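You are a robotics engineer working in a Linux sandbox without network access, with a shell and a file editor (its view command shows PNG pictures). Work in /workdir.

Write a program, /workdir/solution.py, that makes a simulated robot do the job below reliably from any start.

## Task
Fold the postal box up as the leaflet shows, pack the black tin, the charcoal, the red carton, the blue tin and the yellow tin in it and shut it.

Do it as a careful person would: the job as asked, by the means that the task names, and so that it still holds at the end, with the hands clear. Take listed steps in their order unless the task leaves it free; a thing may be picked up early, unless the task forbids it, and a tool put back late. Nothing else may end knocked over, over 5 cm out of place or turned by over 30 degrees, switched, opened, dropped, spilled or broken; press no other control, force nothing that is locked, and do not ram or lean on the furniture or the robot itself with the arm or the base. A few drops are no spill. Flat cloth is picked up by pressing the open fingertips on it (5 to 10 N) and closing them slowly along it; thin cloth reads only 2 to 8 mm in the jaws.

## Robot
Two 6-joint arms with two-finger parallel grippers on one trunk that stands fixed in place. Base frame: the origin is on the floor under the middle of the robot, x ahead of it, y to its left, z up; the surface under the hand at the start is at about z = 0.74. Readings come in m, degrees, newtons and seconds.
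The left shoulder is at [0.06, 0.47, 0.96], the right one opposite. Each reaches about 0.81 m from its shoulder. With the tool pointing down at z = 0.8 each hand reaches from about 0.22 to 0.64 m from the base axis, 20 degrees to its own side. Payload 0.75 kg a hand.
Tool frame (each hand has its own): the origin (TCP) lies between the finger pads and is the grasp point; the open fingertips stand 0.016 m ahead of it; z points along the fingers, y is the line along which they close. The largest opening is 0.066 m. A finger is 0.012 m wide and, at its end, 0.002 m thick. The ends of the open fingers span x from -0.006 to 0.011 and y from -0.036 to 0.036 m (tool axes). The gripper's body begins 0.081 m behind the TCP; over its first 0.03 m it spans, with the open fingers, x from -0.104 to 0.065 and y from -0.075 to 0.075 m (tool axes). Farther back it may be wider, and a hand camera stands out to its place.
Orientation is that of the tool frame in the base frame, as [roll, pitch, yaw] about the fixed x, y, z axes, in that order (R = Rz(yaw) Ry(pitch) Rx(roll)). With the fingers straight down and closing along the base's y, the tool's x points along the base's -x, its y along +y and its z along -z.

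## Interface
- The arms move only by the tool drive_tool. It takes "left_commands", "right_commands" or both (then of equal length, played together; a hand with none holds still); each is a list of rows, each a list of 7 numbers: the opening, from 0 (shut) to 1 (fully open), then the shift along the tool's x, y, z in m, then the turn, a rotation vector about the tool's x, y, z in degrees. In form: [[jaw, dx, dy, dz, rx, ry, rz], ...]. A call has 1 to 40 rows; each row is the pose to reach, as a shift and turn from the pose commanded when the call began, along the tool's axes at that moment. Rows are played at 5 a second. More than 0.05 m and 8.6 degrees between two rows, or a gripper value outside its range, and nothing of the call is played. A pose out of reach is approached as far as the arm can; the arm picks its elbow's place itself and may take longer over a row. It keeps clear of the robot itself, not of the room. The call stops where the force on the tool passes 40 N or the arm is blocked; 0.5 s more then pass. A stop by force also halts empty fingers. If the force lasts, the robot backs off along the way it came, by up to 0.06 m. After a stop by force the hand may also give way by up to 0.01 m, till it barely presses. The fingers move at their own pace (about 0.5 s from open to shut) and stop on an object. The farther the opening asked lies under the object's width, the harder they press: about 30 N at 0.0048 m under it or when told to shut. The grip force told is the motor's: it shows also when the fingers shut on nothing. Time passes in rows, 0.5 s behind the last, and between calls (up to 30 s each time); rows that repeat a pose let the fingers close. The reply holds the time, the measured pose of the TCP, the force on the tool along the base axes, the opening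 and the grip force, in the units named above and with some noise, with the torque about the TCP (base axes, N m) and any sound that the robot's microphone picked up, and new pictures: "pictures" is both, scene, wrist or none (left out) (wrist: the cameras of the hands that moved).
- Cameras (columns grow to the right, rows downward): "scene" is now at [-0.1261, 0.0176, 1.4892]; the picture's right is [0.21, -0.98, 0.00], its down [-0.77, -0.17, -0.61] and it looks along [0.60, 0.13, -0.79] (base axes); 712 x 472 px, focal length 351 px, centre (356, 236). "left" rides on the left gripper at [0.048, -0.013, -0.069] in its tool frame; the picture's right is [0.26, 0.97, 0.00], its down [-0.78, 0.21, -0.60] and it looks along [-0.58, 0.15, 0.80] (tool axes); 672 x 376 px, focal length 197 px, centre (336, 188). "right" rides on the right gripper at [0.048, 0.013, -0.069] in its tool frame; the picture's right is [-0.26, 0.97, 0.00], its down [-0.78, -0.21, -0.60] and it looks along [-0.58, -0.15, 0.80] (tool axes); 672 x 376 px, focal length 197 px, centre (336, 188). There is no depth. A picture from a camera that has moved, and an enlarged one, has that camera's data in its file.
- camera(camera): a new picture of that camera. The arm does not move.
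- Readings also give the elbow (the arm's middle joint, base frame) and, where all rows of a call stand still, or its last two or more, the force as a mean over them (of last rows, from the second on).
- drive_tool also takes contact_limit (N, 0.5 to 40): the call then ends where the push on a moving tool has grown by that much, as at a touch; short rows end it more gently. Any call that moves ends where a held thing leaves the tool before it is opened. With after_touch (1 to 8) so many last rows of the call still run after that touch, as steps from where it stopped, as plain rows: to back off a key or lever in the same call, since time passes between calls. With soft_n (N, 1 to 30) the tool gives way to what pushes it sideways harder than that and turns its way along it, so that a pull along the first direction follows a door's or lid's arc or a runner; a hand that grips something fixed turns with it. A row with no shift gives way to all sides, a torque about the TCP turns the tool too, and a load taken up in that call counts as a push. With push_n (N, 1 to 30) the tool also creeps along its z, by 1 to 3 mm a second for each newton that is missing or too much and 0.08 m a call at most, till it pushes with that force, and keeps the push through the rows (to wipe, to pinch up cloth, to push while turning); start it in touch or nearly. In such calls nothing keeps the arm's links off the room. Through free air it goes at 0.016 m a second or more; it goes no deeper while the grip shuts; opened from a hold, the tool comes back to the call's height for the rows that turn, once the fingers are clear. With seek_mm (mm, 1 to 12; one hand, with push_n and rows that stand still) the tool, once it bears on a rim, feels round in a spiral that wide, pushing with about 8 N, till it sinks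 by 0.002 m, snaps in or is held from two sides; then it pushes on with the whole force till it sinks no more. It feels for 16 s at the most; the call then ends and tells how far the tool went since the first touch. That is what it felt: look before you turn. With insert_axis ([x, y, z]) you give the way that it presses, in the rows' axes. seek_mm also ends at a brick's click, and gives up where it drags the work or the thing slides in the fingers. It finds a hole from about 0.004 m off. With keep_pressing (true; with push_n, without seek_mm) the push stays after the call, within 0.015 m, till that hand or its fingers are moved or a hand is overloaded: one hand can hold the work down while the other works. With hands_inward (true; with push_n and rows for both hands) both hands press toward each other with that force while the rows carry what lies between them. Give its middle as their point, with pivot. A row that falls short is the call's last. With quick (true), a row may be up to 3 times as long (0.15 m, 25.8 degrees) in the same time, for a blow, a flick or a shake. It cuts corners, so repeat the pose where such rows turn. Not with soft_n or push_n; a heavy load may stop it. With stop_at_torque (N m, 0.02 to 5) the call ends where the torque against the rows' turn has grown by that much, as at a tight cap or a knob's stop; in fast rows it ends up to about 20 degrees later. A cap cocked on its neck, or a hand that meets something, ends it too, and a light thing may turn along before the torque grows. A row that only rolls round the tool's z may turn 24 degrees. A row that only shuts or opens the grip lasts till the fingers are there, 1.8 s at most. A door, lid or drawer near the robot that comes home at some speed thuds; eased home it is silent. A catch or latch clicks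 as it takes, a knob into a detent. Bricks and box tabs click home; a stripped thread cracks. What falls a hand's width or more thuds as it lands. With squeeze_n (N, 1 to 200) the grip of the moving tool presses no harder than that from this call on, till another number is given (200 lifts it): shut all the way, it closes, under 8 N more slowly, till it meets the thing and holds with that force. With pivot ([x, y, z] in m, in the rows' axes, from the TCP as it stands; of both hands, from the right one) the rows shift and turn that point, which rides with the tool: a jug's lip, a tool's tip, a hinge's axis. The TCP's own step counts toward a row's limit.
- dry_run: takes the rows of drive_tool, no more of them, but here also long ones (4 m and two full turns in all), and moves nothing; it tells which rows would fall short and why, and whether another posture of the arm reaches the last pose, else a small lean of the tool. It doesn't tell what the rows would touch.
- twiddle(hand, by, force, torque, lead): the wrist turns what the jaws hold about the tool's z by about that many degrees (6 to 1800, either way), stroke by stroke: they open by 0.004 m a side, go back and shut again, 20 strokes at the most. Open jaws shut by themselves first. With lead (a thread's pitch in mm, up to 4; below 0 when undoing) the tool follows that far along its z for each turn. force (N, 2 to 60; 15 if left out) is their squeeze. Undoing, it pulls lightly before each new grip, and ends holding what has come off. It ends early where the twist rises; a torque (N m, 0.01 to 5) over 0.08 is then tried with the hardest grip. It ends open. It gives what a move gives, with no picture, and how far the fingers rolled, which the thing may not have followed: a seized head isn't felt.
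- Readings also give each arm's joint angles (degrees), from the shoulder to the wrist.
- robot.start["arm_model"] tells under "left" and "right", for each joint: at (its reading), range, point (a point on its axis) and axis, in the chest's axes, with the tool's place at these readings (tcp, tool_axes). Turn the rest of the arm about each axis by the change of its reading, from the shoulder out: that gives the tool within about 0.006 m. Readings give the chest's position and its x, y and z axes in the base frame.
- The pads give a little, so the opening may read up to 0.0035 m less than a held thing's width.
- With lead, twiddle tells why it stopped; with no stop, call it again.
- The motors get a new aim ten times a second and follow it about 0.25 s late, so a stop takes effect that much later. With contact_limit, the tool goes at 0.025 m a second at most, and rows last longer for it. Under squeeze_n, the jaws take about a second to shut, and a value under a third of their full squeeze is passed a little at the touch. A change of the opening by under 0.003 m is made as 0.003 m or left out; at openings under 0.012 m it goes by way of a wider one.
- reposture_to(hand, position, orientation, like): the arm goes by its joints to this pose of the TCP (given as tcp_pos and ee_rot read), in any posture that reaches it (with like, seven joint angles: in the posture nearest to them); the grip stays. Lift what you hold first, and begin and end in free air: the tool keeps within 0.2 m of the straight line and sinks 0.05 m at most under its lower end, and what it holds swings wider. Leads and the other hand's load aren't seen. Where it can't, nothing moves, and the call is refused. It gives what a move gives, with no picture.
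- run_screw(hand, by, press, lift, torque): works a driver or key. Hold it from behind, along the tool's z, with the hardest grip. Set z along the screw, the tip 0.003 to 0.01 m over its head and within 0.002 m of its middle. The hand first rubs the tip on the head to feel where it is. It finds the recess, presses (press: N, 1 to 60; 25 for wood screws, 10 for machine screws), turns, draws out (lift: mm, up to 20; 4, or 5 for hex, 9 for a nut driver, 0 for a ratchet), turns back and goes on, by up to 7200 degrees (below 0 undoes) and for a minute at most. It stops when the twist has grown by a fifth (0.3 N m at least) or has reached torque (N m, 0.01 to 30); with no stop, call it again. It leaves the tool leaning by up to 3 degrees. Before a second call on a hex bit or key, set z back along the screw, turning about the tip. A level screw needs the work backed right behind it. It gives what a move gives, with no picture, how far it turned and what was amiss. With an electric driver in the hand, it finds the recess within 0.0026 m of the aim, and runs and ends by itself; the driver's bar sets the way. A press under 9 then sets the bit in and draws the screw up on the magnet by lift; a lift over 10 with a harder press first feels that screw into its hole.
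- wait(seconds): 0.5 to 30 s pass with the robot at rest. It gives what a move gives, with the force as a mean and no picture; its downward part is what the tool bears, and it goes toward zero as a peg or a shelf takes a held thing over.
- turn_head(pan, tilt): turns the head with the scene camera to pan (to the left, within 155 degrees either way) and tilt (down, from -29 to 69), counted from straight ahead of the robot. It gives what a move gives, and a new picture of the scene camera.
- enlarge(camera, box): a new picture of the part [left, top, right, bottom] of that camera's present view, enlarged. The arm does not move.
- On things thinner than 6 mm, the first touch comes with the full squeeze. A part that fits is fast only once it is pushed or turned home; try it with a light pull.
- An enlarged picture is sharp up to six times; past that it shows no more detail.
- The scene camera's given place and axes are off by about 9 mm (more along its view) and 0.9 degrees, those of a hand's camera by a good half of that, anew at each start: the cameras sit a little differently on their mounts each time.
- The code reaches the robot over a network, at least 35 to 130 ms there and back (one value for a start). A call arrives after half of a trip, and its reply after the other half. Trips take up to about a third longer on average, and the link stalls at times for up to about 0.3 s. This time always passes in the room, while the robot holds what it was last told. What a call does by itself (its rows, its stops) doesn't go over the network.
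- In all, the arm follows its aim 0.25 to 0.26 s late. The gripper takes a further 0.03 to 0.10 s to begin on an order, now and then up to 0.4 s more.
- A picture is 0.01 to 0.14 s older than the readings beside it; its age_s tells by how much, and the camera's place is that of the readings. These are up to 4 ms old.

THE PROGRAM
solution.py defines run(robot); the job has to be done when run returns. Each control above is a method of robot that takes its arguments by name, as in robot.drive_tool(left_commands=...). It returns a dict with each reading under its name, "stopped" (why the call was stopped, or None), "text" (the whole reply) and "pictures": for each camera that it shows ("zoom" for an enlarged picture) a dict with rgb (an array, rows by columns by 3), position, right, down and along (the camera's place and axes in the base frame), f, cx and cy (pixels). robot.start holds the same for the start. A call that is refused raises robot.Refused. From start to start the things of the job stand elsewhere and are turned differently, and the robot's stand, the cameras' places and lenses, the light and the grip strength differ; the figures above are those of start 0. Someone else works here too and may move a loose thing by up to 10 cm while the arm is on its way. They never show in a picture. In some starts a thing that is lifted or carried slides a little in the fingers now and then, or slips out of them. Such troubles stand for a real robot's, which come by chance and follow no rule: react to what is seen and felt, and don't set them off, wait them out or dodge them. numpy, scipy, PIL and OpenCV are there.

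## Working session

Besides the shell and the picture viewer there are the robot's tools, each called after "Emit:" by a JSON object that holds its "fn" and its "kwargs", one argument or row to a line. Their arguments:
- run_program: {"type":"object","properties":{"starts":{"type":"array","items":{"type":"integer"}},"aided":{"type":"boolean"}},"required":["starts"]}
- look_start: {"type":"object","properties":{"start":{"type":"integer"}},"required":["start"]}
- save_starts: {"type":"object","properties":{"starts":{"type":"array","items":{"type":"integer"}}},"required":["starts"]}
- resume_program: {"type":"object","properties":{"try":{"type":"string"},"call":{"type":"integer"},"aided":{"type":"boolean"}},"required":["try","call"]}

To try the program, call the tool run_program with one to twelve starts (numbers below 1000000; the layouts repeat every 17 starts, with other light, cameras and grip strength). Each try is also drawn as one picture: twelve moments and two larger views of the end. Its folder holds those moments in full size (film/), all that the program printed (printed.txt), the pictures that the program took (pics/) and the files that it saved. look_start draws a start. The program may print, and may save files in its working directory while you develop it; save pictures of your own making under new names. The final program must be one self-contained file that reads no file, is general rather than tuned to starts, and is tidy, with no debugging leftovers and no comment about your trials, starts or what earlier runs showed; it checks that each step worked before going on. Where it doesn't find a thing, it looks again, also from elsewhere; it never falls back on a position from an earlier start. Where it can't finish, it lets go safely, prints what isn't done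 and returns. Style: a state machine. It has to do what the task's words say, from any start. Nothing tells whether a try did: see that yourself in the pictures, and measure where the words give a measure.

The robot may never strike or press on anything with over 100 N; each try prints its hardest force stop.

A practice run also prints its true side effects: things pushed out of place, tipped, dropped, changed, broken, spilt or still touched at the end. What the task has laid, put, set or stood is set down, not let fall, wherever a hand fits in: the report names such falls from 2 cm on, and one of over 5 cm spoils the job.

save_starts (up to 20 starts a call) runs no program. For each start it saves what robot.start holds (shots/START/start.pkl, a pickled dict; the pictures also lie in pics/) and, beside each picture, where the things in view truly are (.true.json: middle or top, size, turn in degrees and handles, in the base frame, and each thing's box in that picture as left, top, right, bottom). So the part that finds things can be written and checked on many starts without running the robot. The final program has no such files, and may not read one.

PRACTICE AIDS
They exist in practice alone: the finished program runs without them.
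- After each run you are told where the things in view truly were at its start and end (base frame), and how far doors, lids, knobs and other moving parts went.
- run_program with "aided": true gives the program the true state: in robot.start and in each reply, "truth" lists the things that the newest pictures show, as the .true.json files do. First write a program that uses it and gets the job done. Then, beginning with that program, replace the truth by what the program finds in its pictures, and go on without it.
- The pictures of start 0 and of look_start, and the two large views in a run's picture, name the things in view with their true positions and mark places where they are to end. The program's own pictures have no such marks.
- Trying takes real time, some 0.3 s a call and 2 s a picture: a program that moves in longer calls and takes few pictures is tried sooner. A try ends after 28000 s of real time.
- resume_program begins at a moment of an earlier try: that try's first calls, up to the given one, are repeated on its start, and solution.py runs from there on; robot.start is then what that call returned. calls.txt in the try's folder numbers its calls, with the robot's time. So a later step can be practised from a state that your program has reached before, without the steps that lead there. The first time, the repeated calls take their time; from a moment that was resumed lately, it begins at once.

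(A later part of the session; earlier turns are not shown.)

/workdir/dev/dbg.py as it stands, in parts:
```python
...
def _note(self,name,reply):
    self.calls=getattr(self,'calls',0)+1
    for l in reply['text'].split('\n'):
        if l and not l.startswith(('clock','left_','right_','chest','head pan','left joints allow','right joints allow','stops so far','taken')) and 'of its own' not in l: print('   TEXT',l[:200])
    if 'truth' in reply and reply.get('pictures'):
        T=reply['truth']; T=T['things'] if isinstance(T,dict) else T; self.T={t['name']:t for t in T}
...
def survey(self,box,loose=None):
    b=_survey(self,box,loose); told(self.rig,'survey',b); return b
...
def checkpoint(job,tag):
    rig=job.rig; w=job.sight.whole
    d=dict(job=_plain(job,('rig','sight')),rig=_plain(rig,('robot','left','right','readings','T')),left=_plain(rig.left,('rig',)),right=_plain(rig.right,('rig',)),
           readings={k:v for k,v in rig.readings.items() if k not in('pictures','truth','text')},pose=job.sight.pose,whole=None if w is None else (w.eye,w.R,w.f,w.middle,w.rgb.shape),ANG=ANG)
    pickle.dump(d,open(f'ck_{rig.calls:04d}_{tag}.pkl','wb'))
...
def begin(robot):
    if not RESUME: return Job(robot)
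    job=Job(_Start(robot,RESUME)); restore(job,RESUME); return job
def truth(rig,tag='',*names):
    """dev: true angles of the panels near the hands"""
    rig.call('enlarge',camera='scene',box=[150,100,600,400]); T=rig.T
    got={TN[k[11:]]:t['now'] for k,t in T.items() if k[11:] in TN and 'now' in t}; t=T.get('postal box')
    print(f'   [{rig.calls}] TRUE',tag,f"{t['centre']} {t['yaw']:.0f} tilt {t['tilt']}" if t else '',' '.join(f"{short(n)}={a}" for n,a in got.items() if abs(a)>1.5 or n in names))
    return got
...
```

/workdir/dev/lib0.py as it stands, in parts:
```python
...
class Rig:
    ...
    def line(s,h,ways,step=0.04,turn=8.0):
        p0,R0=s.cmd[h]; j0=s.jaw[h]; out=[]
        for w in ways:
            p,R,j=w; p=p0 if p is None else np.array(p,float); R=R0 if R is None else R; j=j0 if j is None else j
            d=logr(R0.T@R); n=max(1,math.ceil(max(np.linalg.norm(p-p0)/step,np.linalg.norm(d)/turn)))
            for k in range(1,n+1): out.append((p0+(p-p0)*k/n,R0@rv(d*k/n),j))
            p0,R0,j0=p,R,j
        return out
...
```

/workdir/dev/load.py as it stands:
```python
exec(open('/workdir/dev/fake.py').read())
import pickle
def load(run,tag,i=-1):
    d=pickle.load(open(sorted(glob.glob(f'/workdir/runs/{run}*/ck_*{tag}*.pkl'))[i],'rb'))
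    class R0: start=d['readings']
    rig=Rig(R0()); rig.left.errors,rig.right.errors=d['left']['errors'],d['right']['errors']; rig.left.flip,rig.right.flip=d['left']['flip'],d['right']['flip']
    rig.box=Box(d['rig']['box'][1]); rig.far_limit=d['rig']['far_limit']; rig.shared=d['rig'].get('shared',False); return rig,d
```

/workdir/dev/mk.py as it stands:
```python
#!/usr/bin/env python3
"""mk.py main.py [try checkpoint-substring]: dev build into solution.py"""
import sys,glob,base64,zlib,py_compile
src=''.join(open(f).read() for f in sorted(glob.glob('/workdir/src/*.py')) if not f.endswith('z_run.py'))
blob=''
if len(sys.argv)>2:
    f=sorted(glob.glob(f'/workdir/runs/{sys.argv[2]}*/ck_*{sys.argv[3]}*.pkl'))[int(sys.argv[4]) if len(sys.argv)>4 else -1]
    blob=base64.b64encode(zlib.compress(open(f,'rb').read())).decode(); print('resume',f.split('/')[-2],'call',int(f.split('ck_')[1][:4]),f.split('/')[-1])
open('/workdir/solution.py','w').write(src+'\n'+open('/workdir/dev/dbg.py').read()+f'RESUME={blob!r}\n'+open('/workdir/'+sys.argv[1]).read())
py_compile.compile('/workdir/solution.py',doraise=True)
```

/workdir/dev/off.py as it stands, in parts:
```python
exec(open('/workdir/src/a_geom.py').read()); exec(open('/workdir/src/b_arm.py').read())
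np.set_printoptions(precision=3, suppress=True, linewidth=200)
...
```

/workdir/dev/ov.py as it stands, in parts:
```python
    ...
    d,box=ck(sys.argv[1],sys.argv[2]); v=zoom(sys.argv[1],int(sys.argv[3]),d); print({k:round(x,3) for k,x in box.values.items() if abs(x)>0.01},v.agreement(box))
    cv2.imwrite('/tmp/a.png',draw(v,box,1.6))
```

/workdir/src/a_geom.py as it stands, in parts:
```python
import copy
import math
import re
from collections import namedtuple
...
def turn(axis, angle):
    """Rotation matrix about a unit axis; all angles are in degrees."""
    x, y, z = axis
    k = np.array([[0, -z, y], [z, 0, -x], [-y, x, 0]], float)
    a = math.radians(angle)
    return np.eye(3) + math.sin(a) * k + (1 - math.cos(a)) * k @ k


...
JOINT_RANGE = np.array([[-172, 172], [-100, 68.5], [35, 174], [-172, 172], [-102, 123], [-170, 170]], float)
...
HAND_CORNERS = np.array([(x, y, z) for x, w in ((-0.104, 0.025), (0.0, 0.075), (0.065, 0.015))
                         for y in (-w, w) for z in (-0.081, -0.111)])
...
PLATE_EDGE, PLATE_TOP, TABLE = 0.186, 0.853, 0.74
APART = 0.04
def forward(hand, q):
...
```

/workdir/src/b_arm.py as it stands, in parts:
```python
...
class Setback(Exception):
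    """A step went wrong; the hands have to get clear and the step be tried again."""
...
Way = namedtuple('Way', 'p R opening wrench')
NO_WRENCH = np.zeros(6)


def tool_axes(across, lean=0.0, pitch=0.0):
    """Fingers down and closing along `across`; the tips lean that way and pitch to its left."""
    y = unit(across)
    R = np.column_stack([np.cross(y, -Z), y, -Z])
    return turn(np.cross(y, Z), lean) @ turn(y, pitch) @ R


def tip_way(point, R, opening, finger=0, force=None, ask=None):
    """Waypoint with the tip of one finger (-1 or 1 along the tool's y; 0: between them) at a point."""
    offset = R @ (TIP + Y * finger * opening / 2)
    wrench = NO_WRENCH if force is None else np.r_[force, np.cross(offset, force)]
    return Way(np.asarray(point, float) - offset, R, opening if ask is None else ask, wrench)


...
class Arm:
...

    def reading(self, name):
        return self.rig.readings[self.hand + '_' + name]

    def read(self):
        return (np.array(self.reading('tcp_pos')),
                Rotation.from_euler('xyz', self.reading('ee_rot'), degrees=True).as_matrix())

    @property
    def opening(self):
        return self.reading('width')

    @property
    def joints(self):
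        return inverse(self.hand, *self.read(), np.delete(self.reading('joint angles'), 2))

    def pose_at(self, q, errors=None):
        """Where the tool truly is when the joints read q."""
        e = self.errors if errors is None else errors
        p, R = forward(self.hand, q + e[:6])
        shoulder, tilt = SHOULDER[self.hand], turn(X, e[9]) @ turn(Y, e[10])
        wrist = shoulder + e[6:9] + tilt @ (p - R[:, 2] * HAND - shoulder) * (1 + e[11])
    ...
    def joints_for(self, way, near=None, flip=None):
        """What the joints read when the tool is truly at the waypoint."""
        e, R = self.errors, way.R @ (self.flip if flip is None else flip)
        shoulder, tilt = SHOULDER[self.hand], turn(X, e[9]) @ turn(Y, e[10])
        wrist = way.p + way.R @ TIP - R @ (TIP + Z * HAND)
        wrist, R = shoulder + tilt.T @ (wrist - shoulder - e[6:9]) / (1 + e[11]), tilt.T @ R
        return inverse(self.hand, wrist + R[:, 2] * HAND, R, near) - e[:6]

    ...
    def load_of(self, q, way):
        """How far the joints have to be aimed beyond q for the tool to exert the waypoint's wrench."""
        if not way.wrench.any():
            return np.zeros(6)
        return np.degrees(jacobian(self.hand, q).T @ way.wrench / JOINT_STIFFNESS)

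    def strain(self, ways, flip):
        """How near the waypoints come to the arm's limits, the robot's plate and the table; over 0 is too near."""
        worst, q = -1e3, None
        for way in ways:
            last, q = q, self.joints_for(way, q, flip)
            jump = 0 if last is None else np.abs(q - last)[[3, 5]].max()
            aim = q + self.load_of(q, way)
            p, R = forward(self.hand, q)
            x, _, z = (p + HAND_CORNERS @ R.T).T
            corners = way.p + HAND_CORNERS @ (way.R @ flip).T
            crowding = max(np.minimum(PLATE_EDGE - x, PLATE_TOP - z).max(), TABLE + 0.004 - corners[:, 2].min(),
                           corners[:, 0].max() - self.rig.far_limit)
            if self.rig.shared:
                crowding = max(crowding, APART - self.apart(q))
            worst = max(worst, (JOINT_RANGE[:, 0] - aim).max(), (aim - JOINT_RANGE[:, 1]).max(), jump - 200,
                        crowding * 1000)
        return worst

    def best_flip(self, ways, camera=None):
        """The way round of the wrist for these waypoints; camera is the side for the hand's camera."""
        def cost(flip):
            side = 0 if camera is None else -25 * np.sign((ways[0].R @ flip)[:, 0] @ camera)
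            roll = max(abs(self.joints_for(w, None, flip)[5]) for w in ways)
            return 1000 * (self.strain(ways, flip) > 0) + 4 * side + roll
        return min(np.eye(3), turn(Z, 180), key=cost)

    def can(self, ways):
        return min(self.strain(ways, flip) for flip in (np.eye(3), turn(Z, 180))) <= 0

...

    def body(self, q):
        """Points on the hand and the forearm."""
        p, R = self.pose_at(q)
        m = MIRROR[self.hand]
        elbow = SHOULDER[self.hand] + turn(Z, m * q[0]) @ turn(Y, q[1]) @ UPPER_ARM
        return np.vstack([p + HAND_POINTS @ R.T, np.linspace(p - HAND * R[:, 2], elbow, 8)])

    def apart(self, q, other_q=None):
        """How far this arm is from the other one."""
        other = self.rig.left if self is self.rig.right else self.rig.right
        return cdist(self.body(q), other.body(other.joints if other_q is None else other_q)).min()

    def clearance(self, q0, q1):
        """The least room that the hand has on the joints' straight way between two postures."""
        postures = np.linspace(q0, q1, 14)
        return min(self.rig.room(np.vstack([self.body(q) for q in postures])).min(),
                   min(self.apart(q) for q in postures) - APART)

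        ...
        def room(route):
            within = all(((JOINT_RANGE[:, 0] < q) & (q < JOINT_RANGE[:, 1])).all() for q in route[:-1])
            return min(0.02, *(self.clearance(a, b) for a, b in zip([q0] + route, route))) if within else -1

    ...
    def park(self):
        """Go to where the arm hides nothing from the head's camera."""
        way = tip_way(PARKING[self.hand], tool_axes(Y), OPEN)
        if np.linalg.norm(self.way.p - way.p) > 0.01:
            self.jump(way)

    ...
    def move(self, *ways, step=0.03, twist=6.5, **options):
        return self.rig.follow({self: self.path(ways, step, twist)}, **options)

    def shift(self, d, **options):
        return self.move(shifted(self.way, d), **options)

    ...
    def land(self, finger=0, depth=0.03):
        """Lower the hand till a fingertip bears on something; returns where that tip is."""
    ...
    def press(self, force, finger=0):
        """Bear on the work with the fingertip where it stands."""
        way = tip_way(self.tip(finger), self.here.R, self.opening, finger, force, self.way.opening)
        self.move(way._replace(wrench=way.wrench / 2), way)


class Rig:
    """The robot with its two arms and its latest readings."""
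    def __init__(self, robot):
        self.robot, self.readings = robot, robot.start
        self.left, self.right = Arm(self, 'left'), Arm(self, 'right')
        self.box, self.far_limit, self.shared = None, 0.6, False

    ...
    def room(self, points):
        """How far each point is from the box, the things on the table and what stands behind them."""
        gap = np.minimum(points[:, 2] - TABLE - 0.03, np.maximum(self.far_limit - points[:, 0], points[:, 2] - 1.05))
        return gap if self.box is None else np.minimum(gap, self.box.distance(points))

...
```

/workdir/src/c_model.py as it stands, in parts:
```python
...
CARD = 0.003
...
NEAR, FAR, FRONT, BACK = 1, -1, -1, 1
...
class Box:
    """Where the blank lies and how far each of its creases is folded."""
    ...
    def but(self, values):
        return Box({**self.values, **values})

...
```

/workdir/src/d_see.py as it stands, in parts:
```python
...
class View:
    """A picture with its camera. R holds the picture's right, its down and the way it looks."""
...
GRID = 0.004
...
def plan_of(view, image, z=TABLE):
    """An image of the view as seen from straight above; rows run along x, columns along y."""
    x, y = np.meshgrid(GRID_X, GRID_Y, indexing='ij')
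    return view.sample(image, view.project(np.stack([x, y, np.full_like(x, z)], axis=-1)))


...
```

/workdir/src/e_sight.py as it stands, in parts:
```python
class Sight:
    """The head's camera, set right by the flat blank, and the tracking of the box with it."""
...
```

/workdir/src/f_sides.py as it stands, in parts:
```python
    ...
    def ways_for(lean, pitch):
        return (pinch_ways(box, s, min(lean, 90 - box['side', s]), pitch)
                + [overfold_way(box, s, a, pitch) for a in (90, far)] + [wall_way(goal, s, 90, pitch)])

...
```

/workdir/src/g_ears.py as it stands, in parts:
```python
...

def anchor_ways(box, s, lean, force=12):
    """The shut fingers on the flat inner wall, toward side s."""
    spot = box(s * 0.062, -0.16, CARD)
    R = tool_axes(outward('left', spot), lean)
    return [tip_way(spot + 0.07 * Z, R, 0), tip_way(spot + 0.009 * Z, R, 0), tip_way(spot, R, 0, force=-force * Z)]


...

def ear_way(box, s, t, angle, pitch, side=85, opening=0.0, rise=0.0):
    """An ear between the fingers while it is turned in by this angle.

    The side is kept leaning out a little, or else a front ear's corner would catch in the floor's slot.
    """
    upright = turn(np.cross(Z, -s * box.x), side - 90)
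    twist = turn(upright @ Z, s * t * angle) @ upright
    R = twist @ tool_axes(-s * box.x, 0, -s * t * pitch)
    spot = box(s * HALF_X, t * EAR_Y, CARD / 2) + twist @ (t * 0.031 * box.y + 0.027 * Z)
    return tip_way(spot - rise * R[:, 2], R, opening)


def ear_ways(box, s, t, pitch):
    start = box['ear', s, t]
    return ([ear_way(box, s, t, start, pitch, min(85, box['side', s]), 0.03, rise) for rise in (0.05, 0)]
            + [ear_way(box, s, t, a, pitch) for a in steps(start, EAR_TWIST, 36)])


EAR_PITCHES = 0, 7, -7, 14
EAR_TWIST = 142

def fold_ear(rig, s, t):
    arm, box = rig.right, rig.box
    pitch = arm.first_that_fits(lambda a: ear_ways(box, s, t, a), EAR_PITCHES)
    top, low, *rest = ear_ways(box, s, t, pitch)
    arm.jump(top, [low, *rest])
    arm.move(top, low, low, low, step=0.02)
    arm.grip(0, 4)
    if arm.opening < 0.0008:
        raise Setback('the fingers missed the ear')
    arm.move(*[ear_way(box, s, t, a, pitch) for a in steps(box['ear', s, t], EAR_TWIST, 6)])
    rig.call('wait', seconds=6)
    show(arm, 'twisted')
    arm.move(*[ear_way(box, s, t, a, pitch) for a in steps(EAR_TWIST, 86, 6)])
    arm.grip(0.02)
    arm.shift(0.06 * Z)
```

Emit:
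{"fn": "resume_program", "kwargs": {
  "try": "051_start3",
  "call": 225,
  "aided": true
}}

```text
start 3: the program crashed; ended at 402 s after 41 calls; force stops 0; side effects: post box inner is still touched; picture: runs/053_start3/film.png
truly, at the start (base frame, m): postal box middle [0.441, -0.193, 0.742], turned -150.0 degrees; black tin middle [0.546, 0.134, 0.758], turned -84.0 degrees; postal box inside top [0.442, -0.195, 0.743], turned -150.0 degrees; charcoal middle [0.471, 0.135, 0.758], turned -91.0 degrees; red carton middle [0.406, 0.135, 0.757], turned -98.0 degrees; blue tin middle [0.342, 0.172, 0.758], turned -91.0 degrees; yellow tin middle [0.311, 0.103, 0.758], turned -91.0 degrees; postal box right front ear middle [0.283, -0.162, 0.742], turned to -0.0 degrees (shut 90.0, open 0.0); postal box front wall middle [0.387, -0.102, 0.742], turned to -0.0 degrees (shut 90.0, open 0.0); postal box wall top middle [0.373, -0.079, 0.742], turned to 0.0 degrees (shut 90.0, open 0.0); postal box inner wall middle [0.36, -0.055, 0.742], turned to 0.0 degrees (shut 90.0, open 0.0); order board middle [0.426, 0.135, 0.744], turned -91.0 degrees; postal box right side middle [0.337, -0.255, 0.742], turned to -0.0 degrees (shut 90.0, open 0.0); postal box left front ear middle [0.49, -0.04, 0.742], turned to -0.0 degrees (shut 90.0, open 0.0); top rail middle [0.35, 0.35, 0.746], turned -90.0 degrees; picture ledge middle [0.505, 0.272, 0.748], turned 0.0 degrees
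truly, at the end (base frame, m): postal box middle [0.375, -0.193, 0.742], turned -179.0 degrees; postal box inside top [0.375, -0.195, 0.743], turned -179.0 degrees; charcoal middle [0.471, 0.135, 0.758], turned -91.0 degrees; red carton middle [0.406, 0.135, 0.757], turned -98.0 degrees; blue tin middle [0.342, 0.172, 0.758], turned -91.0 degrees; yellow tin middle [0.311, 0.103, 0.758], turned -91.0 degrees; postal box inner wall middle [0.374, -0.033, 0.741], turned to 0.1 degrees (shut 90.0, open 0.0); postal box wall top middle [0.374, -0.06, 0.741], turned to -0.0 degrees (shut 90.0, open 0.0); postal box front wall middle [0.374, -0.087, 0.742], turned to -0.0 degrees (shut 90.0, open 0.0); postal box left front ear middle [0.444, -0.11, 0.768], turned to 82.4 degrees (shut 90.0, open 0.0); order board middle [0.426, 0.135, 0.744], turned -91.0 degrees; postal box right front ear middle [0.274, -0.087, 0.765], turned to -0.8 degrees (shut 90.0, open 0.0); postal box left side middle [0.474, -0.192, 0.766], turned to 84.5 degrees (shut 90.0, open 0.0); postal box right side middle [0.275, -0.194, 0.765], turned to 82.1 degrees (shut 90.0, open 0.0); postal box left back ear middle [0.448, -0.274, 0.768], turned to 83.2 degrees (shut 90.0, open 0.0); postal box lid flap middle [0.378, -0.495, 0.742], turned to 0.2 degrees (shut 90.0, open 0.0)
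truly, parts that move: postal box right front ear turns from 90 (shut) to 0 (open) degrees: -0 at the start, -0.8 to -0 on the way, -0.8 at the end; postal box front wall turns from 90 (shut) to 0 (open) degrees: -0 at the start, -1.2 to 0.2 on the way, -0 at the end; postal box wall top turns from 90 (shut) to 0 (open) degrees: 0 at the start, -0.3 to 0.2 on the way, -0 at the end; postal box inner wall turns from 90 (shut) to 0 (open) degrees: 0 at the start, 0 to 0.8 on the way, 0.1 at the end; postal box right side turns from 90 (shut) to 0 (open) degrees: -0 at the start, -0 to 85.2 on the way, 82.1 at the end; postal box left front ear turns from 90 (shut) to 0 (open) degrees: -0 at the start, -0.8 to 140.7 on the way, 82.4 at the end; postal box left side turns from 90 (shut) to 0 (open) degrees: 84.3 at the start, 82.6 to 85 on the way, 84.5 at the end; postal box right back ear turns from 90 (shut) to 0 (open) degrees: 83.8 at the start, 83.8 to 83.8 on the way, 83.8 at the end
   [236] TRUE carry [0.369, -0.189, 0.742] 180 tilt 0 sideN=82.3 earNb=83.8 earFb=83.2 sideF=84.2
[238] survey t=355.4 true [0.369, -0.189] 180, est [ 0.368 -0.19 ] 179.9
   twisted r err [ 0.8 -2.5  0.8] [-0.2 -0.  -0.1] F [7.8, 7.0, -3.5] w 0.0018 33.2
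   [250] TRUE  [0.374, -0.191, 0.742] -179 tilt 0 earFf=140.7 sideF=85.0 earFb=83.2 sideN=82.2
   [254] TRUE  [0.374, -0.191, 0.742] -179 tilt 0 earFf=82.5 sideF=84.5 sideN=82.2 earFb=83.2
   [259] TRUE ear [0.374, -0.191, 0.742] -179 tilt 0 
[260] survey t=393.0 true [0.374, -0.191] -179, est [ 0.374 -0.192] -178.9, earFf=/81
Traceback (most recent call last):
  File "solution.py", line 1231, in run
    anchor(rig,-s); fold_ear(rig,s,t); truth(rig); rig.right.park(); lift_anchor(rig); rig.left.park(); look(job,'ear',{('ear',s,t):84},{('ear',s,t):(0,110)})
                    ~~~~~~~~^^^^^^^^^
  File "solution.py", line 1146, in fold_ear
    pitch = arm.first_that_fits(lambda a: ear_ways(box, s, t, a), EAR_PITCHES)
  File "solution.py", line 265, in first_that_fits
    raise Setback(f'out of the {self.hand} arm\'s reach')
<run_path>.Setback: out of the right arm's reach
```

```bash
cd /workdir; for r in 051 053 046; do d=$(ls -d runs/${r}*); stat -c '%y %n' $d/solution.py $d/ck_* $d/film.png | cut -c12-19,36-; done
```

```text
16:52:18 runs/051_start3/solution.py
16:53:27 runs/051_start3/ck_0212_ear.pkl
16:53:48 runs/051_start3/ck_0225_ear.pkl
00:00:00 runs/051_start3/film.png
17:01:38 runs/053_start3/solution.py
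17:01:46 runs/053_start3/ck_0238_carry.pkl
17:02:06 runs/053_start3/ck_0260_ear.pkl
00:00:00 runs/053_start3/film.png
16:39:55 runs/046_start3/solution.py
16:40:49 runs/046_start3/ck_0130_fold.pkl
16:41:04 runs/046_start3/ck_0143_lift.pkl
16:41:20 runs/046_start3/ck_0154_wrench.pkl
00:00:00 runs/046_start3/film.png
```

```bash
cd /workdir; python3 - <<'E'
s=open('/workdir/src/b_arm.py').read()
a=s.index("    def strain(self"); b=s.index("    def best_flip(")
s=s[:a]+'''    def strain(self, ways, flip, beside=None):
        """How near the waypoints come to the arm's limits, the robot's plate, the table and the other arm.

        Over 0 is too near. `beside` holds the other arm's body if that will not stay where it is now.
        """
        worst, q = -1e3, None
        beside = self.other.body(self.other.joints) if beside is None else beside
        for way in ways:
            last, q = q, self.joints_for(way, q, flip)
            jump = 0 if last is None else np.abs(q - last)[[3, 5]].max()
            aim = q + self.load_of(q, way)
            p, R = forward(self.hand, q)
            x, _, z = (p + HAND_CORNERS @ R.T).T
            corners = way.p + HAND_CORNERS @ (way.R @ flip).T
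            crowding = max(np.minimum(PLATE_EDGE - x, PLATE_TOP - z).max(), TABLE + 0.004 - corners[:, 2].min(),
                           corners[:, 0].max() - self.rig.far_limit, APART - cdist(self.body(q), beside).min())
            worst = max(worst, (JOINT_RANGE[:, 0] - aim).max(), (aim - JOINT_RANGE[:, 1]).max(), jump - 200,
                        crowding * 1000)
            if worst > 0:
                break
        return worst

'''+s[b:]
a=s.index("    def can(self"); b=s.index("    def body(")
s=s[:a]+'''    def can(self, ways, beside=None):
        return any(self.strain(ways, flip, beside) <= 0 for flip in FLIPS)

    def first_that_fits(self, ways_for, options, beside=None):
        """The first of the options whose waypoints lie within the arm's reach."""
        for option in options:
            if self.can(ways_for(option), beside):
                return option
        raise Setback(f'out of the {self.hand} arm\\'s reach')

    def body_along(self, ways, flip):
        return np.vstack([self.body(self.joints_for(way, None, flip)) for way in ways])

'''+s[b:]
a=s.index("    def apart("); b=s.index("    def clearance(")
s=s[:a]+s[b:]
s=s.replace('''        postures = np.linspace(q0, q1, 14)
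        return min(self.rig.room(np.vstack([self.body(q) for q in postures])).min(),
                   min(self.apart(q) for q in postures) - APART)''','''        swept = np.vstack([self.body(q) for q in np.linspace(q0, q1, 14)])
        return min(self.rig.room(swept).min(), cdist(swept, self.other.body(self.other.joints)).min() - APART)''')
s=s.replace("        return min(np.eye(3), turn(Z, 180), key=cost)","        return min(FLIPS, key=cost)")
s=s.replace('''    @property
    def opening(self):''','''    @property
    def other(self):
        return self.rig.left if self is self.rig.right else self.rig.right

    @property
    def opening(self):''')
s=s.replace("NO_WRENCH = np.zeros(6)\n","NO_WRENCH = np.zeros(6)\nFLIPS = np.eye(3), turn(Z, 180)\n")
s=s.replace("self.box, self.far_limit, self.shared = None, 0.6, False","self.box, self.far_limit = None, 0.6")
open('/workdir/src/b_arm.py','w').write(s)

s=open('/workdir/src/g_ears.py').read()
a=s.index("def anchor_ways("); b=s.index("def ear_way(")
s=s[:a]+'''def anchor_ways(box, x, heading, lean):
    """The shut fingers on the flat inner wall; they lean along the box, turned toward its far side by the heading."""
    spot = box(x, -0.16, CARD)
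    R = tool_axes(turn(Z, heading) @ box.y, lean)
    return [tip_way(spot + 0.07 * Z, R, 0), tip_way(spot + 0.009 * Z, R, 0), tip_way(spot, R, 0, force=-12 * Z)]


def anchor(arm, ways, flip):
    top, low, down = ways
    arm.jump(top, [low, down], flip=flip)
    arm.move(top, top, low, step=0.02)
    arm.land()
    arm.press(down.wrench[:3])


def lift_anchor(arm):
    arm.move(arm.way._replace(wrench=NO_WRENCH))
    arm.shift(0.08 * Z)


'''+s[b:]
a=s.index("def fold_ear("); b=s.index("    top, low, *rest = ear_ways")
s=s[:a]+'''def plan_ear(rig, box, s, t):
    """The left hand's waypoints and flip, and the right hand's pitch."""
    pitch = rig.right.first_that_fits(lambda a: ear_ways(box, s, t, a), EAR_PITCHES)
    twisting = ear_ways(box, s, t, pitch)
    for x, heading, lean in itertools.product((-s * 0.066, 0) if t == FRONT else (0.03, -0.03), (15, 0, 30, -20), (30, 36)):
        ways = anchor_ways(box, x, heading, lean)
        for flip in FLIPS:
            if rig.left.strain(ways, flip) <= 0 and rig.right.can(twisting, rig.left.body_along(ways[2:], flip)):
                return ways, flip, pitch
    raise Setback('no room for both hands at an ear')


def fold_ear(rig, s, t):
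    arm, box = rig.right, rig.box
    ways, flip, pitch = plan_ear(rig, box, s, t)
    anchor(rig.left, ways, flip)
'''+s[b:]
s+="    lift_anchor(rig.left)\n"
open('/workdir/src/g_ears.py','w').write(s)
s=open('/workdir/src/a_geom.py').read()
s=s.replace("import copy\n","import copy\nimport itertools\n")
open('/workdir/src/a_geom.py','w').write(s)
E
cat > dev/fake.py <<'E'
import glob,pickle,time
for f in sorted(glob.glob('/workdir/src/*.py')):
    if 'z_run' not in f: exec(open(f).read())
np.set_printoptions(precision=3, suppress=True, linewidth=200)
def load(run,tag,i=-1):
    d=pickle.load(open(sorted(glob.glob(f'/workdir/runs/{run}*/ck_*{tag}*.pkl'))[i],'rb'))
    class R0: start=d['readings']
    rig=Rig(R0()); rig.left.errors,rig.right.errors=d['left']['errors'],d['right']['errors']; rig.left.flip,rig.right.flip=d['left']['flip'],d['right']['flip']
    rig.box=Box(d['rig']['box'][1]); rig.far_limit=d['rig']['far_limit']; return rig,d
RIG,_=load('053','ear'); RIG.far_limit=0.62; RIGHT,LEFT=RIG.right,RIG.left
for a in (RIGHT,LEFT): a.errors=np.zeros(18); a.errors[11]=-0.011
UP={('side',1):84,('side',-1):84}; EARS={**UP,**{('ear',s,t):84 for s in (1,-1) for t in (1,-1)}}
def fmap(title,fn,vals={},yaws=(160,180,200),xs=np.arange(0.34,0.481,0.02),ys=(-0.06,-0.10,-0.14,-0.18,-0.22,-0.26,-0.30)):
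    print(title,' x=',xs.round(2),yaws); t0=time.time()
    for y in ys:
        row=[]
        for yaw in yaws:
            r=''
            for x in xs:
                try: k=fn(Box({'x':x,'y':y,'yaw':yaw,**vals})); r+=k if isinstance(k,str) else '#'
                except Setback as e: r+='.' if 'reach' in str(e) else '-'
            row.append(r)
        print('  y=%.2f'%y,'   '.join(row))
    print('  %.0f ms each'%((time.time()-t0)*1000/len(ys)/len(xs)/len(yaws)))
E
rm dev/load.py; python3 - <<'E'
exec(open('/workdir/dev/fake.py').read())
w=anchor_ways(Box({'x':.4,'y':-.15,'yaw':180}),0,15,30); print(-w[0].R[:,2])
for s,t in ((1,-1),(-1,-1),(1,1),(-1,1)): fmap(f'ear {s} {t}',lambda b: plan_ear(RIG,b,s,t),UP)
E
```

```text
[-0.129  0.483  0.866]
ear 1 -1  x= [0.34 0.36 0.38 0.4  0.42 0.44 0.46 0.48] (160, 180, 200)
  y=-0.06 ###.....   -----##-   --------
  y=-0.10 -------.   --------   --------
  y=-0.14 --------   --------   --------
  y=-0.18 --------   --------   --------
  y=-0.22 --------   --------   --------
  y=-0.26 --------   --------   --------
  y=-0.30 --------   --------   --------
  47 ms each
ear -1 -1  x= [0.34 0.36 0.38 0.4  0.42 0.44 0.46 0.48] (160, 180, 200)
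  y=-0.06 ........   ........   ........
  y=-0.10 #.......   ........   ........
  y=-0.14 ##......   #.......   -.......
  y=-0.18 ####....   ###.....   --#.....
  y=-0.22 ####....   ####....   ---##...
  y=-0.26 ####....   #####...   ---###..
  y=-0.30 ####....   #####...   ---###-.
  9 ms each
ear 1 1  x= [0.34 0.36 0.38 0.4  0.42 0.44 0.46 0.48] (160, 180, 200)
  y=-0.06 ########   ########   ########
  y=-0.10 ########   ########   ########
  y=-0.14 ########   ########   ########
  y=-0.18 ########   ########   ########
  y=-0.22 #######-   ########   ########
  y=-0.26 ####----   ########   ########
  y=-0.30 ##------   #####---   ######--
  7 ms each
ear -1 1  x= [0.34 0.36 0.38 0.4  0.42 0.44 0.46 0.48] (160, 180, 200)
  y=-0.06 #######.   #####...   ##......
  y=-0.10 #######.   #####...   ###.....
  y=-0.14 #######.   #####...   ####....
  y=-0.18 #######.   #####...   ####....
  y=-0.22 #######.   #####...   ####....
  y=-0.26 ####---.   #####...   ####....
  y=-0.30 ##-----.   #####...   ####....
  7 ms each
```

```bash
cd /workdir; sed -i 's/(15, 0, 30, -20), (30, 36)/(-15, 0, -30, 20), (30, 36)/' src/g_ears.py; python3 - <<'E'
exec(open('/workdir/dev/fake.py').read())
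fmap('ear 1 -1',lambda b: plan_ear(RIG,b,1,-1),UP)
import json
ims=[]
for k in range(17):
    f=glob.glob(f'shots/{k}/pics/*scene*true.json')[0]; d=json.load(open(f)); d=d['things'] if isinstance(d,dict) else d; T={t['name']:t for t in d}
    b=T.get('order board'); print(k,T['postal box']['centre'][:2],round(T['postal box']['yaw']),'board',b and (b['centre'][:2],b['yaw']),end=' | ' if k%2==0 else '\n')
    s=pickle.load(open(f'shots/{k}/start.pkl','rb')); v=View(s['pictures']['scene']); im=np.ascontiguousarray(plan_of(v,v.rgb).astype(np.uint8)[::-1,::-1,::-1][:, 50:300])
    for x in (0.3,0.5,0.7): cv2.line(im,(0,int((0.85-x)/GRID)),(6,int((0.85-x)/GRID)),(0,0,255))
    cv2.putText(im,str(k),(8,180),0,0.6,(255,255,255),2); ims.append(im)
h,w=ims[0].shape[:2]; W=np.zeros((h*4,w*5,3),np.uint8)
for i,m in enumerate(ims): W[i//5*h:i//5*h+h,i%5*w:i%5*w+w]=m
cv2.imwrite('/tmp/a.png',W)
E
```

```text
ear 1 -1  x= [0.34 0.36 0.38 0.4  0.42 0.44 0.46 0.48] (160, 180, 200)
  y=-0.06 ###.....   -----##-   --------
  y=-0.10 -------.   --------   --------
  y=-0.14 --------   --------   --------
  y=-0.18 --------   --------   --------
  y=-0.22 --------   --------   --------
  y=-0.26 --------   --------   --------
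  y=-0.30 --------   --------   --------
  43 ms each
0 [0.397, -0.122] 153 board ([0.398, 0.15], -86.0) | 1 [0.39, -0.136] 177 board None
2 [0.443, -0.089] -180 board ([0.456, 0.198], -91.0) | 3 [0.441, -0.193] -150 board ([0.426, 0.135], -91.0)
4 [0.424, -0.18] -170 board None | 5 [0.385, -0.185] 172 board ([0.41, 0.083], -88.0)
6 [0.453, -0.114] -178 board ([0.424, 0.146], -89.0) | 7 [0.452, -0.181] 162 board ([0.43, 0.133], -85.0)
8 [0.499, -0.282] -158 board None | 9 [0.359, -0.235] 161 board None
10 [0.38, -0.167] -176 board None | 11 [0.351, -0.198] 154 board ([0.397, 0.1], -88.0)
12 [0.404, -0.151] 178 board ([0.455, 0.143], -83.0) | 13 [0.405, -0.183] -156 board None
14 [0.42, -0.142] -168 board ([0.424, 0.134], -92.0) | 15 [0.428, -0.114] 179 board ([0.431, 0.142], -92.0)
16 [0.405, -0.167] -158 board ([0.433, 0.146], -96.0) | 
```

View /tmp/a.png

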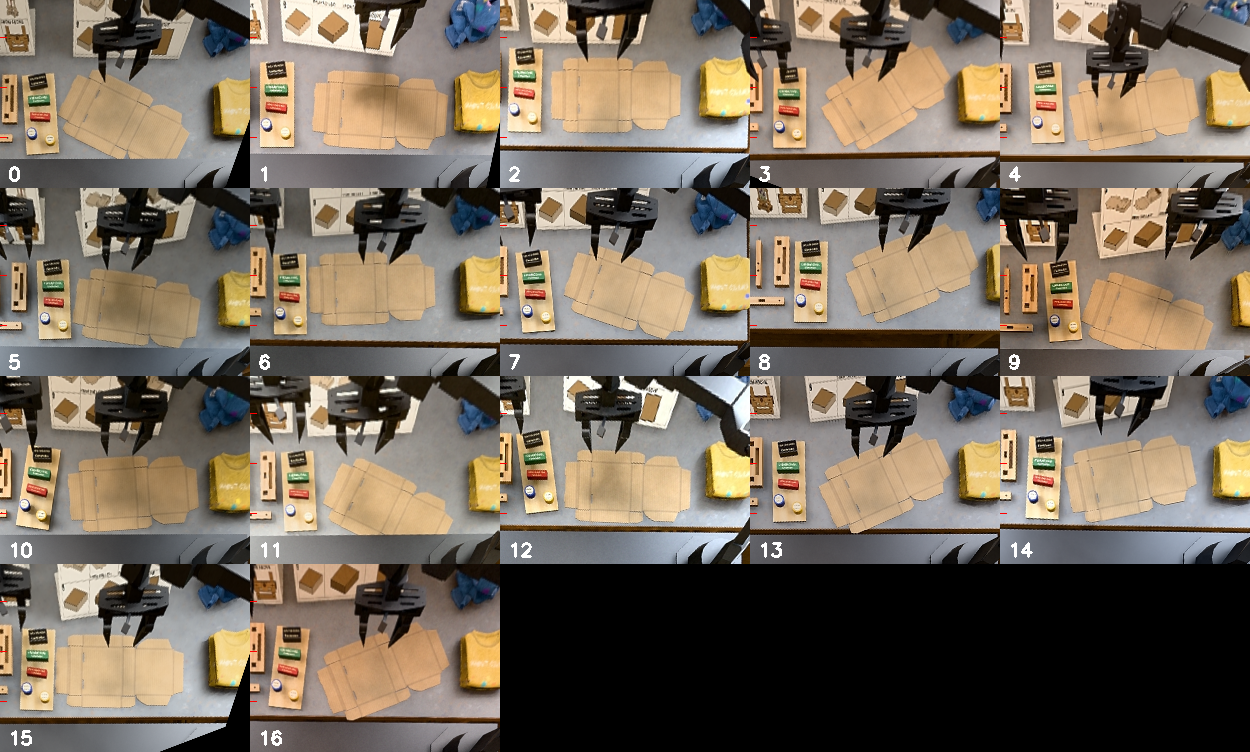

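```bash
cd /workdir; python3 - <<'E'
exec(open('/workdir/dev/fake.py').read())
b=Box({'x':.37,'y':-.19,'yaw':180,**UP}); tw=ear_ways(b,1,-1,0)
for f in FLIPS: print([RIGHT.joints_for(w,None,f).round(0)[5] for w in tw],RIGHT.strain(tw,f))
for x,h,l in itertools.product((-.066,),(-30,-15,0,20),(30,40)):
    ws=anchor_ways(b,x,h,l)
    for f in FLIPS:
        B=LEFT.body_along(ws[2:],f)
        print(x,h,l,round(LEFT.strain(ws,f)),[[int(1000*cdist(RIGHT.body(RIGHT.joints_for(w,None,g)),B).min()) for w in tw] for g in FLIPS])
E
```

```text
[np.float64(159.0), np.float64(159.0), np.float64(-169.0), np.float64(-136.0), np.float64(-101.0), np.float64(-65.0)] 128.36428539595977
[np.float64(-21.0), np.float64(-21.0), np.float64(11.0), np.float64(44.0), np.float64(78.0), np.float64(114.0)] -3.7337679757033504
-0.066 -30 30 4 [[94, 74, 74, 69, 70, 87], [92, 72, 43, 29, 66, 88]]
-0.066 -30 30 11 [[97, 77, 78, 71, 72, 88], [95, 76, 47, 31, 69, 89]]
-0.066 -30 40 10 [[109, 90, 88, 86, 87, 106], [107, 87, 50, 45, 84, 107]]
-0.066 -30 40 2 [[112, 92, 91, 88, 89, 107], [110, 90, 54, 46, 86, 108]]
-0.066 -15 30 -4 [[91, 72, 68, 64, 66, 81], [82, 59, 32, 26, 63, 81]]
-0.066 -15 30 -3 [[95, 76, 78, 68, 70, 84], [94, 75, 51, 29, 66, 84]]
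-0.066 -15 40 4 [[102, 83, 82, 79, 80, 98], [97, 69, 46, 38, 76, 98]]
-0.066 -15 40 -4 [[106, 87, 86, 81, 83, 100], [104, 85, 50, 40, 80, 101]]
-0.066 0 30 -10 [[72, 53, 44, 46, 56, 69], [69, 46, 9, 27, 56, 72]]
-0.066 0 30 -9 [[97, 78, 76, 68, 71, 82], [96, 75, 38, 31, 67, 82]]
-0.066 0 40 3 [[89, 63, 57, 58, 73, 86], [78, 45, 23, 32, 70, 90]]
-0.066 0 40 -11 [[102, 82, 82, 76, 78, 94], [100, 81, 50, 35, 74, 94]]
-0.066 20 30 -13 [[39, 22, 17, 26, 23, 36], [35, 18, 29, 21, 23, 38]]
-0.066 20 30 -13 [[76, 57, 52, 57, 58, 74], [72, 53, 17, 38, 58, 75]]
-0.066 20 40 -15 [[52, 37, 24, 27, 42, 51], [48, 32, 27, 22, 42, 54]]
-0.066 20 40 -15 [[90, 68, 64, 70, 71, 84], [86, 65, 37, 31, 70, 86]]
```

```bash
cd /workdir; python3 - <<'E'
s=open('/workdir/src/g_ears.py').read()
a=s.index("def plan_ear("); b=s.index("def fold_ear(")
s=s[:a]+'''def plan_ear(rig, box, s, t):
    """The left hand's waypoints and flip, and the right hand's pitch."""
    pitches = [pitch for pitch in EAR_PITCHES if rig.right.can(ear_ways(box, s, t, pitch))]
    if not pitches:
        raise Setback('an ear is out of reach')
    places = (-s * 0.072,) if t == FRONT else (0.03, -0.03)
    for x, heading, lean, flip in itertools.product(places, (-15, 0, 25), (35, 28, 42), FLIPS):
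        ways = anchor_ways(box, x, heading, lean)
        if rig.left.strain(ways, flip) <= 0:
            beside = rig.left.body_along(ways[2:], flip)
            for pitch in pitches:
                if rig.right.can(ear_ways(box, s, t, pitch), beside):
                    return ways, flip, pitch
    raise Setback('no room for both hands at an ear')


'''+s[b:]
s=s.replace("box(x, -0.16, CARD)","box(x, -0.164, CARD)").replace("EAR_PITCHES = 0, 7, -7, 14","EAR_PITCHES = 0, 7, 14")
open('/workdir/src/g_ears.py','w').write(s)
exec(open('/workdir/dev/fake.py').read())
fmap('ear 1 -1',lambda b: str(plan_ear(RIG,b,1,-1)[2]//7),UP)
fmap('ear -1 -1',lambda b: str(plan_ear(RIG,b,-1,-1)[2]//7),UP)
E
cat > dev/m4.py <<'E'
class Job:
    def __init__(self,robot): self.rig=Rig(robot); self.sight=Sight(self.rig); self.n=0
def look(job,tag,exp={},loose={}):
    truth(job.rig,tag); job.rig.right.park(); job.rig.left.park(); job.sight.survey(job.rig.box.but(exp),loose); job.n+=1; checkpoint(job,tag)
def run(robot):
    job=begin(robot); rig,sight=job.rig,job.sight; s,t=1,-1
    fold_ear(rig,s,t); look(job,'ears',{('ear',s,t):84},{('ear',s,t):(0,110)})
E
dev/mk.py dev/m4.py 053_start3 ear
```

```text
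ear 1 -1  x= [0.34 0.36 0.38 0.4  0.42 0.44 0.46 0.48] (160, 180, 200)
  y=-0.06 111.....   11111122   01111111
  y=-0.10 111----.   11111122   01111111
  y=-0.14 111-----   1111122-   01111111
  y=-0.18 11------   1112211-   01111111
  y=-0.22 --------   112111--   01111111
  y=-0.26 --------   1111----   01111121
  y=-0.30 --------   1-------   01101---
  17 ms each
ear -1 -1  x= [0.34 0.36 0.38 0.4  0.42 0.44 0.46 0.48] (160, 180, 200)
  y=-0.06 ........   ........   ........
  y=-0.10 1.......   ........   ........
  y=-0.14 11......   1.......   -.......
  y=-0.18 1111....   111.....   --1.....
  y=-0.22 1111....   1111....   --111...
  y=-0.26 1000....   10000...   --1111..
  y=-0.30 0000....   10000...   --11100.
  9 ms each
resume 053_start3 call 260 ck_0260_ear.pkl
```

Emit:
{"fn": "resume_program", "kwargs": {
  "try": "053_start3",
  "call": 260,
  "aided": true
}}

```text
start 3: the program ran to its end; ended at 431 s after 21 calls; force stops 0; side effects: none; picture: runs/054_start3/film.png
truly, at the start (base frame, m): postal box middle [0.441, -0.193, 0.742], turned -150.0 degrees; black tin middle [0.546, 0.134, 0.758], turned -84.0 degrees; postal box inside top [0.442, -0.195, 0.743], turned -150.0 degrees; charcoal middle [0.471, 0.135, 0.758], turned -91.0 degrees; red carton middle [0.406, 0.135, 0.757], turned -98.0 degrees; blue tin middle [0.342, 0.172, 0.758], turned -91.0 degrees; yellow tin middle [0.311, 0.103, 0.758], turned -91.0 degrees; postal box right front ear middle [0.283, -0.162, 0.742], turned to -0.0 degrees (shut 90.0, open 0.0); postal box front wall middle [0.387, -0.102, 0.742], turned to -0.0 degrees (shut 90.0, open 0.0); postal box wall top middle [0.373, -0.079, 0.742], turned to 0.0 degrees (shut 90.0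, open 0.0); postal box inner wall middle [0.36, -0.055, 0.742], turned to 0.0 degrees (shut 90.0, open 0.0); order board middle [0.426, 0.135, 0.744], turned -91.0 degrees; postal box right side middle [0.337, -0.255, 0.742], turned to -0.0 degrees (shut 90.0, open 0.0); postal box left front ear middle [0.49, -0.04, 0.742], turned to -0.0 degrees (shut 90.0, open 0.0); top rail middle [0.35, 0.35, 0.746], turned -90.0 degrees; picture ledge middle [0.505, 0.272, 0.748], turned 0.0 degrees
truly, at the end (base frame, m): postal box middle [0.373, -0.191, 0.742], turned 179.0 degrees; black tin middle [0.546, 0.134, 0.758], turned -84.0 degrees; postal box inside top [0.373, -0.193, 0.743], turned 179.0 degrees; charcoal middle [0.471, 0.135, 0.758], turned -91.0 degrees; red carton middle [0.406, 0.135, 0.757], turned -98.0 degrees; blue tin middle [0.342, 0.172, 0.758], turned -91.0 degrees; yellow tin middle [0.311, 0.103, 0.758], turned -91.0 degrees; ledge peg middle [0.333, 0.49, 0.747], turned -90.0 degrees; wing nut middle [0.335, 0.542, 0.749], turned -90.0 degrees; top rail middle [0.35, 0.35, 0.746], turned -90.0 degrees; postal box lid flap middle [0.37, -0.494, 0.742], turned to 0.2 degrees (shut 90.0, open 0.0); wing nut middle [0.335, 0.608, 0.749], turned -90.0 degrees; folded yellow painting shirt middle [0.46, -0.625, 0.771], turned -89.0 degrees; folded yellow painting shirt middle [0.47, -0.62, 0.75], turned -91.0 degrees; postal box right lid wing middle [0.26, -0.4, 0.742], turned to 0.0 degrees (shut 90.0, open 0.0); easel foot middle [0.5, 0.42, 0.766], turned -90.0 degrees
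truly, parts that move: postal box right front ear turns from 90 (shut) to 0 (open) degrees: -0 at the start, -1.2 to 141.8 on the way, 83.1 at the end; postal box front wall turns from 90 (shut) to 0 (open) degrees: -0 at the start, -2.6 to 0.2 on the way, -1.2 at the end; postal box wall top turns from 90 (shut) to 0 (open) degrees: 0 at the start, -0.3 to 0.7 on the way, 0.5 at the end; postal box inner wall turns from 90 (shut) to 0 (open) degrees: 0 at the start, 0 to 1.2 on the way, 0.4 at the end; postal box right side turns from 90 (shut) to 0 (open) degrees: -0 at the start, -0 to 85.2 on the way, 82.4 at the end; postal box left front ear turns from 90 (shut) to 0 (open) degrees: -0 at the start, -0.8 to 140.7 on the way, 82.4 at the end; postal box left side turns from 90 (shut) to 0 (open) degrees: 84.3 at the start, 82.6 to 85 on the way, 84.5 at the end; postal box right back ear turns from 90 (shut) to 0 (open) degrees: 83.8 at the start, 83.7 to 83.8 on the way, 83.7 at the end
   twisted r err [ 2.  -0.3  1.8] [ 0.1 -0.2 -0.8] F [7.2, 8.1, -6.7] w 0.0018 33.2
   [272] TRUE  [0.373, -0.192, 0.743] 179 tilt 1 earNf=141.8 sideN=83.7 earFf=82.4 front=-2.6 earNb=83.7 sideF=84.5
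   [278] TRUE ears [0.373, -0.191, 0.742] 179 tilt 0 earNf=83.1 earFf=82.4 sideN=82.4 earNb=83.7 sideF=84.5
[281] survey t=431.3 true [0.373, -0.191] 179, est [ 0.372 -0.192] 179.7, earNf=/85
```

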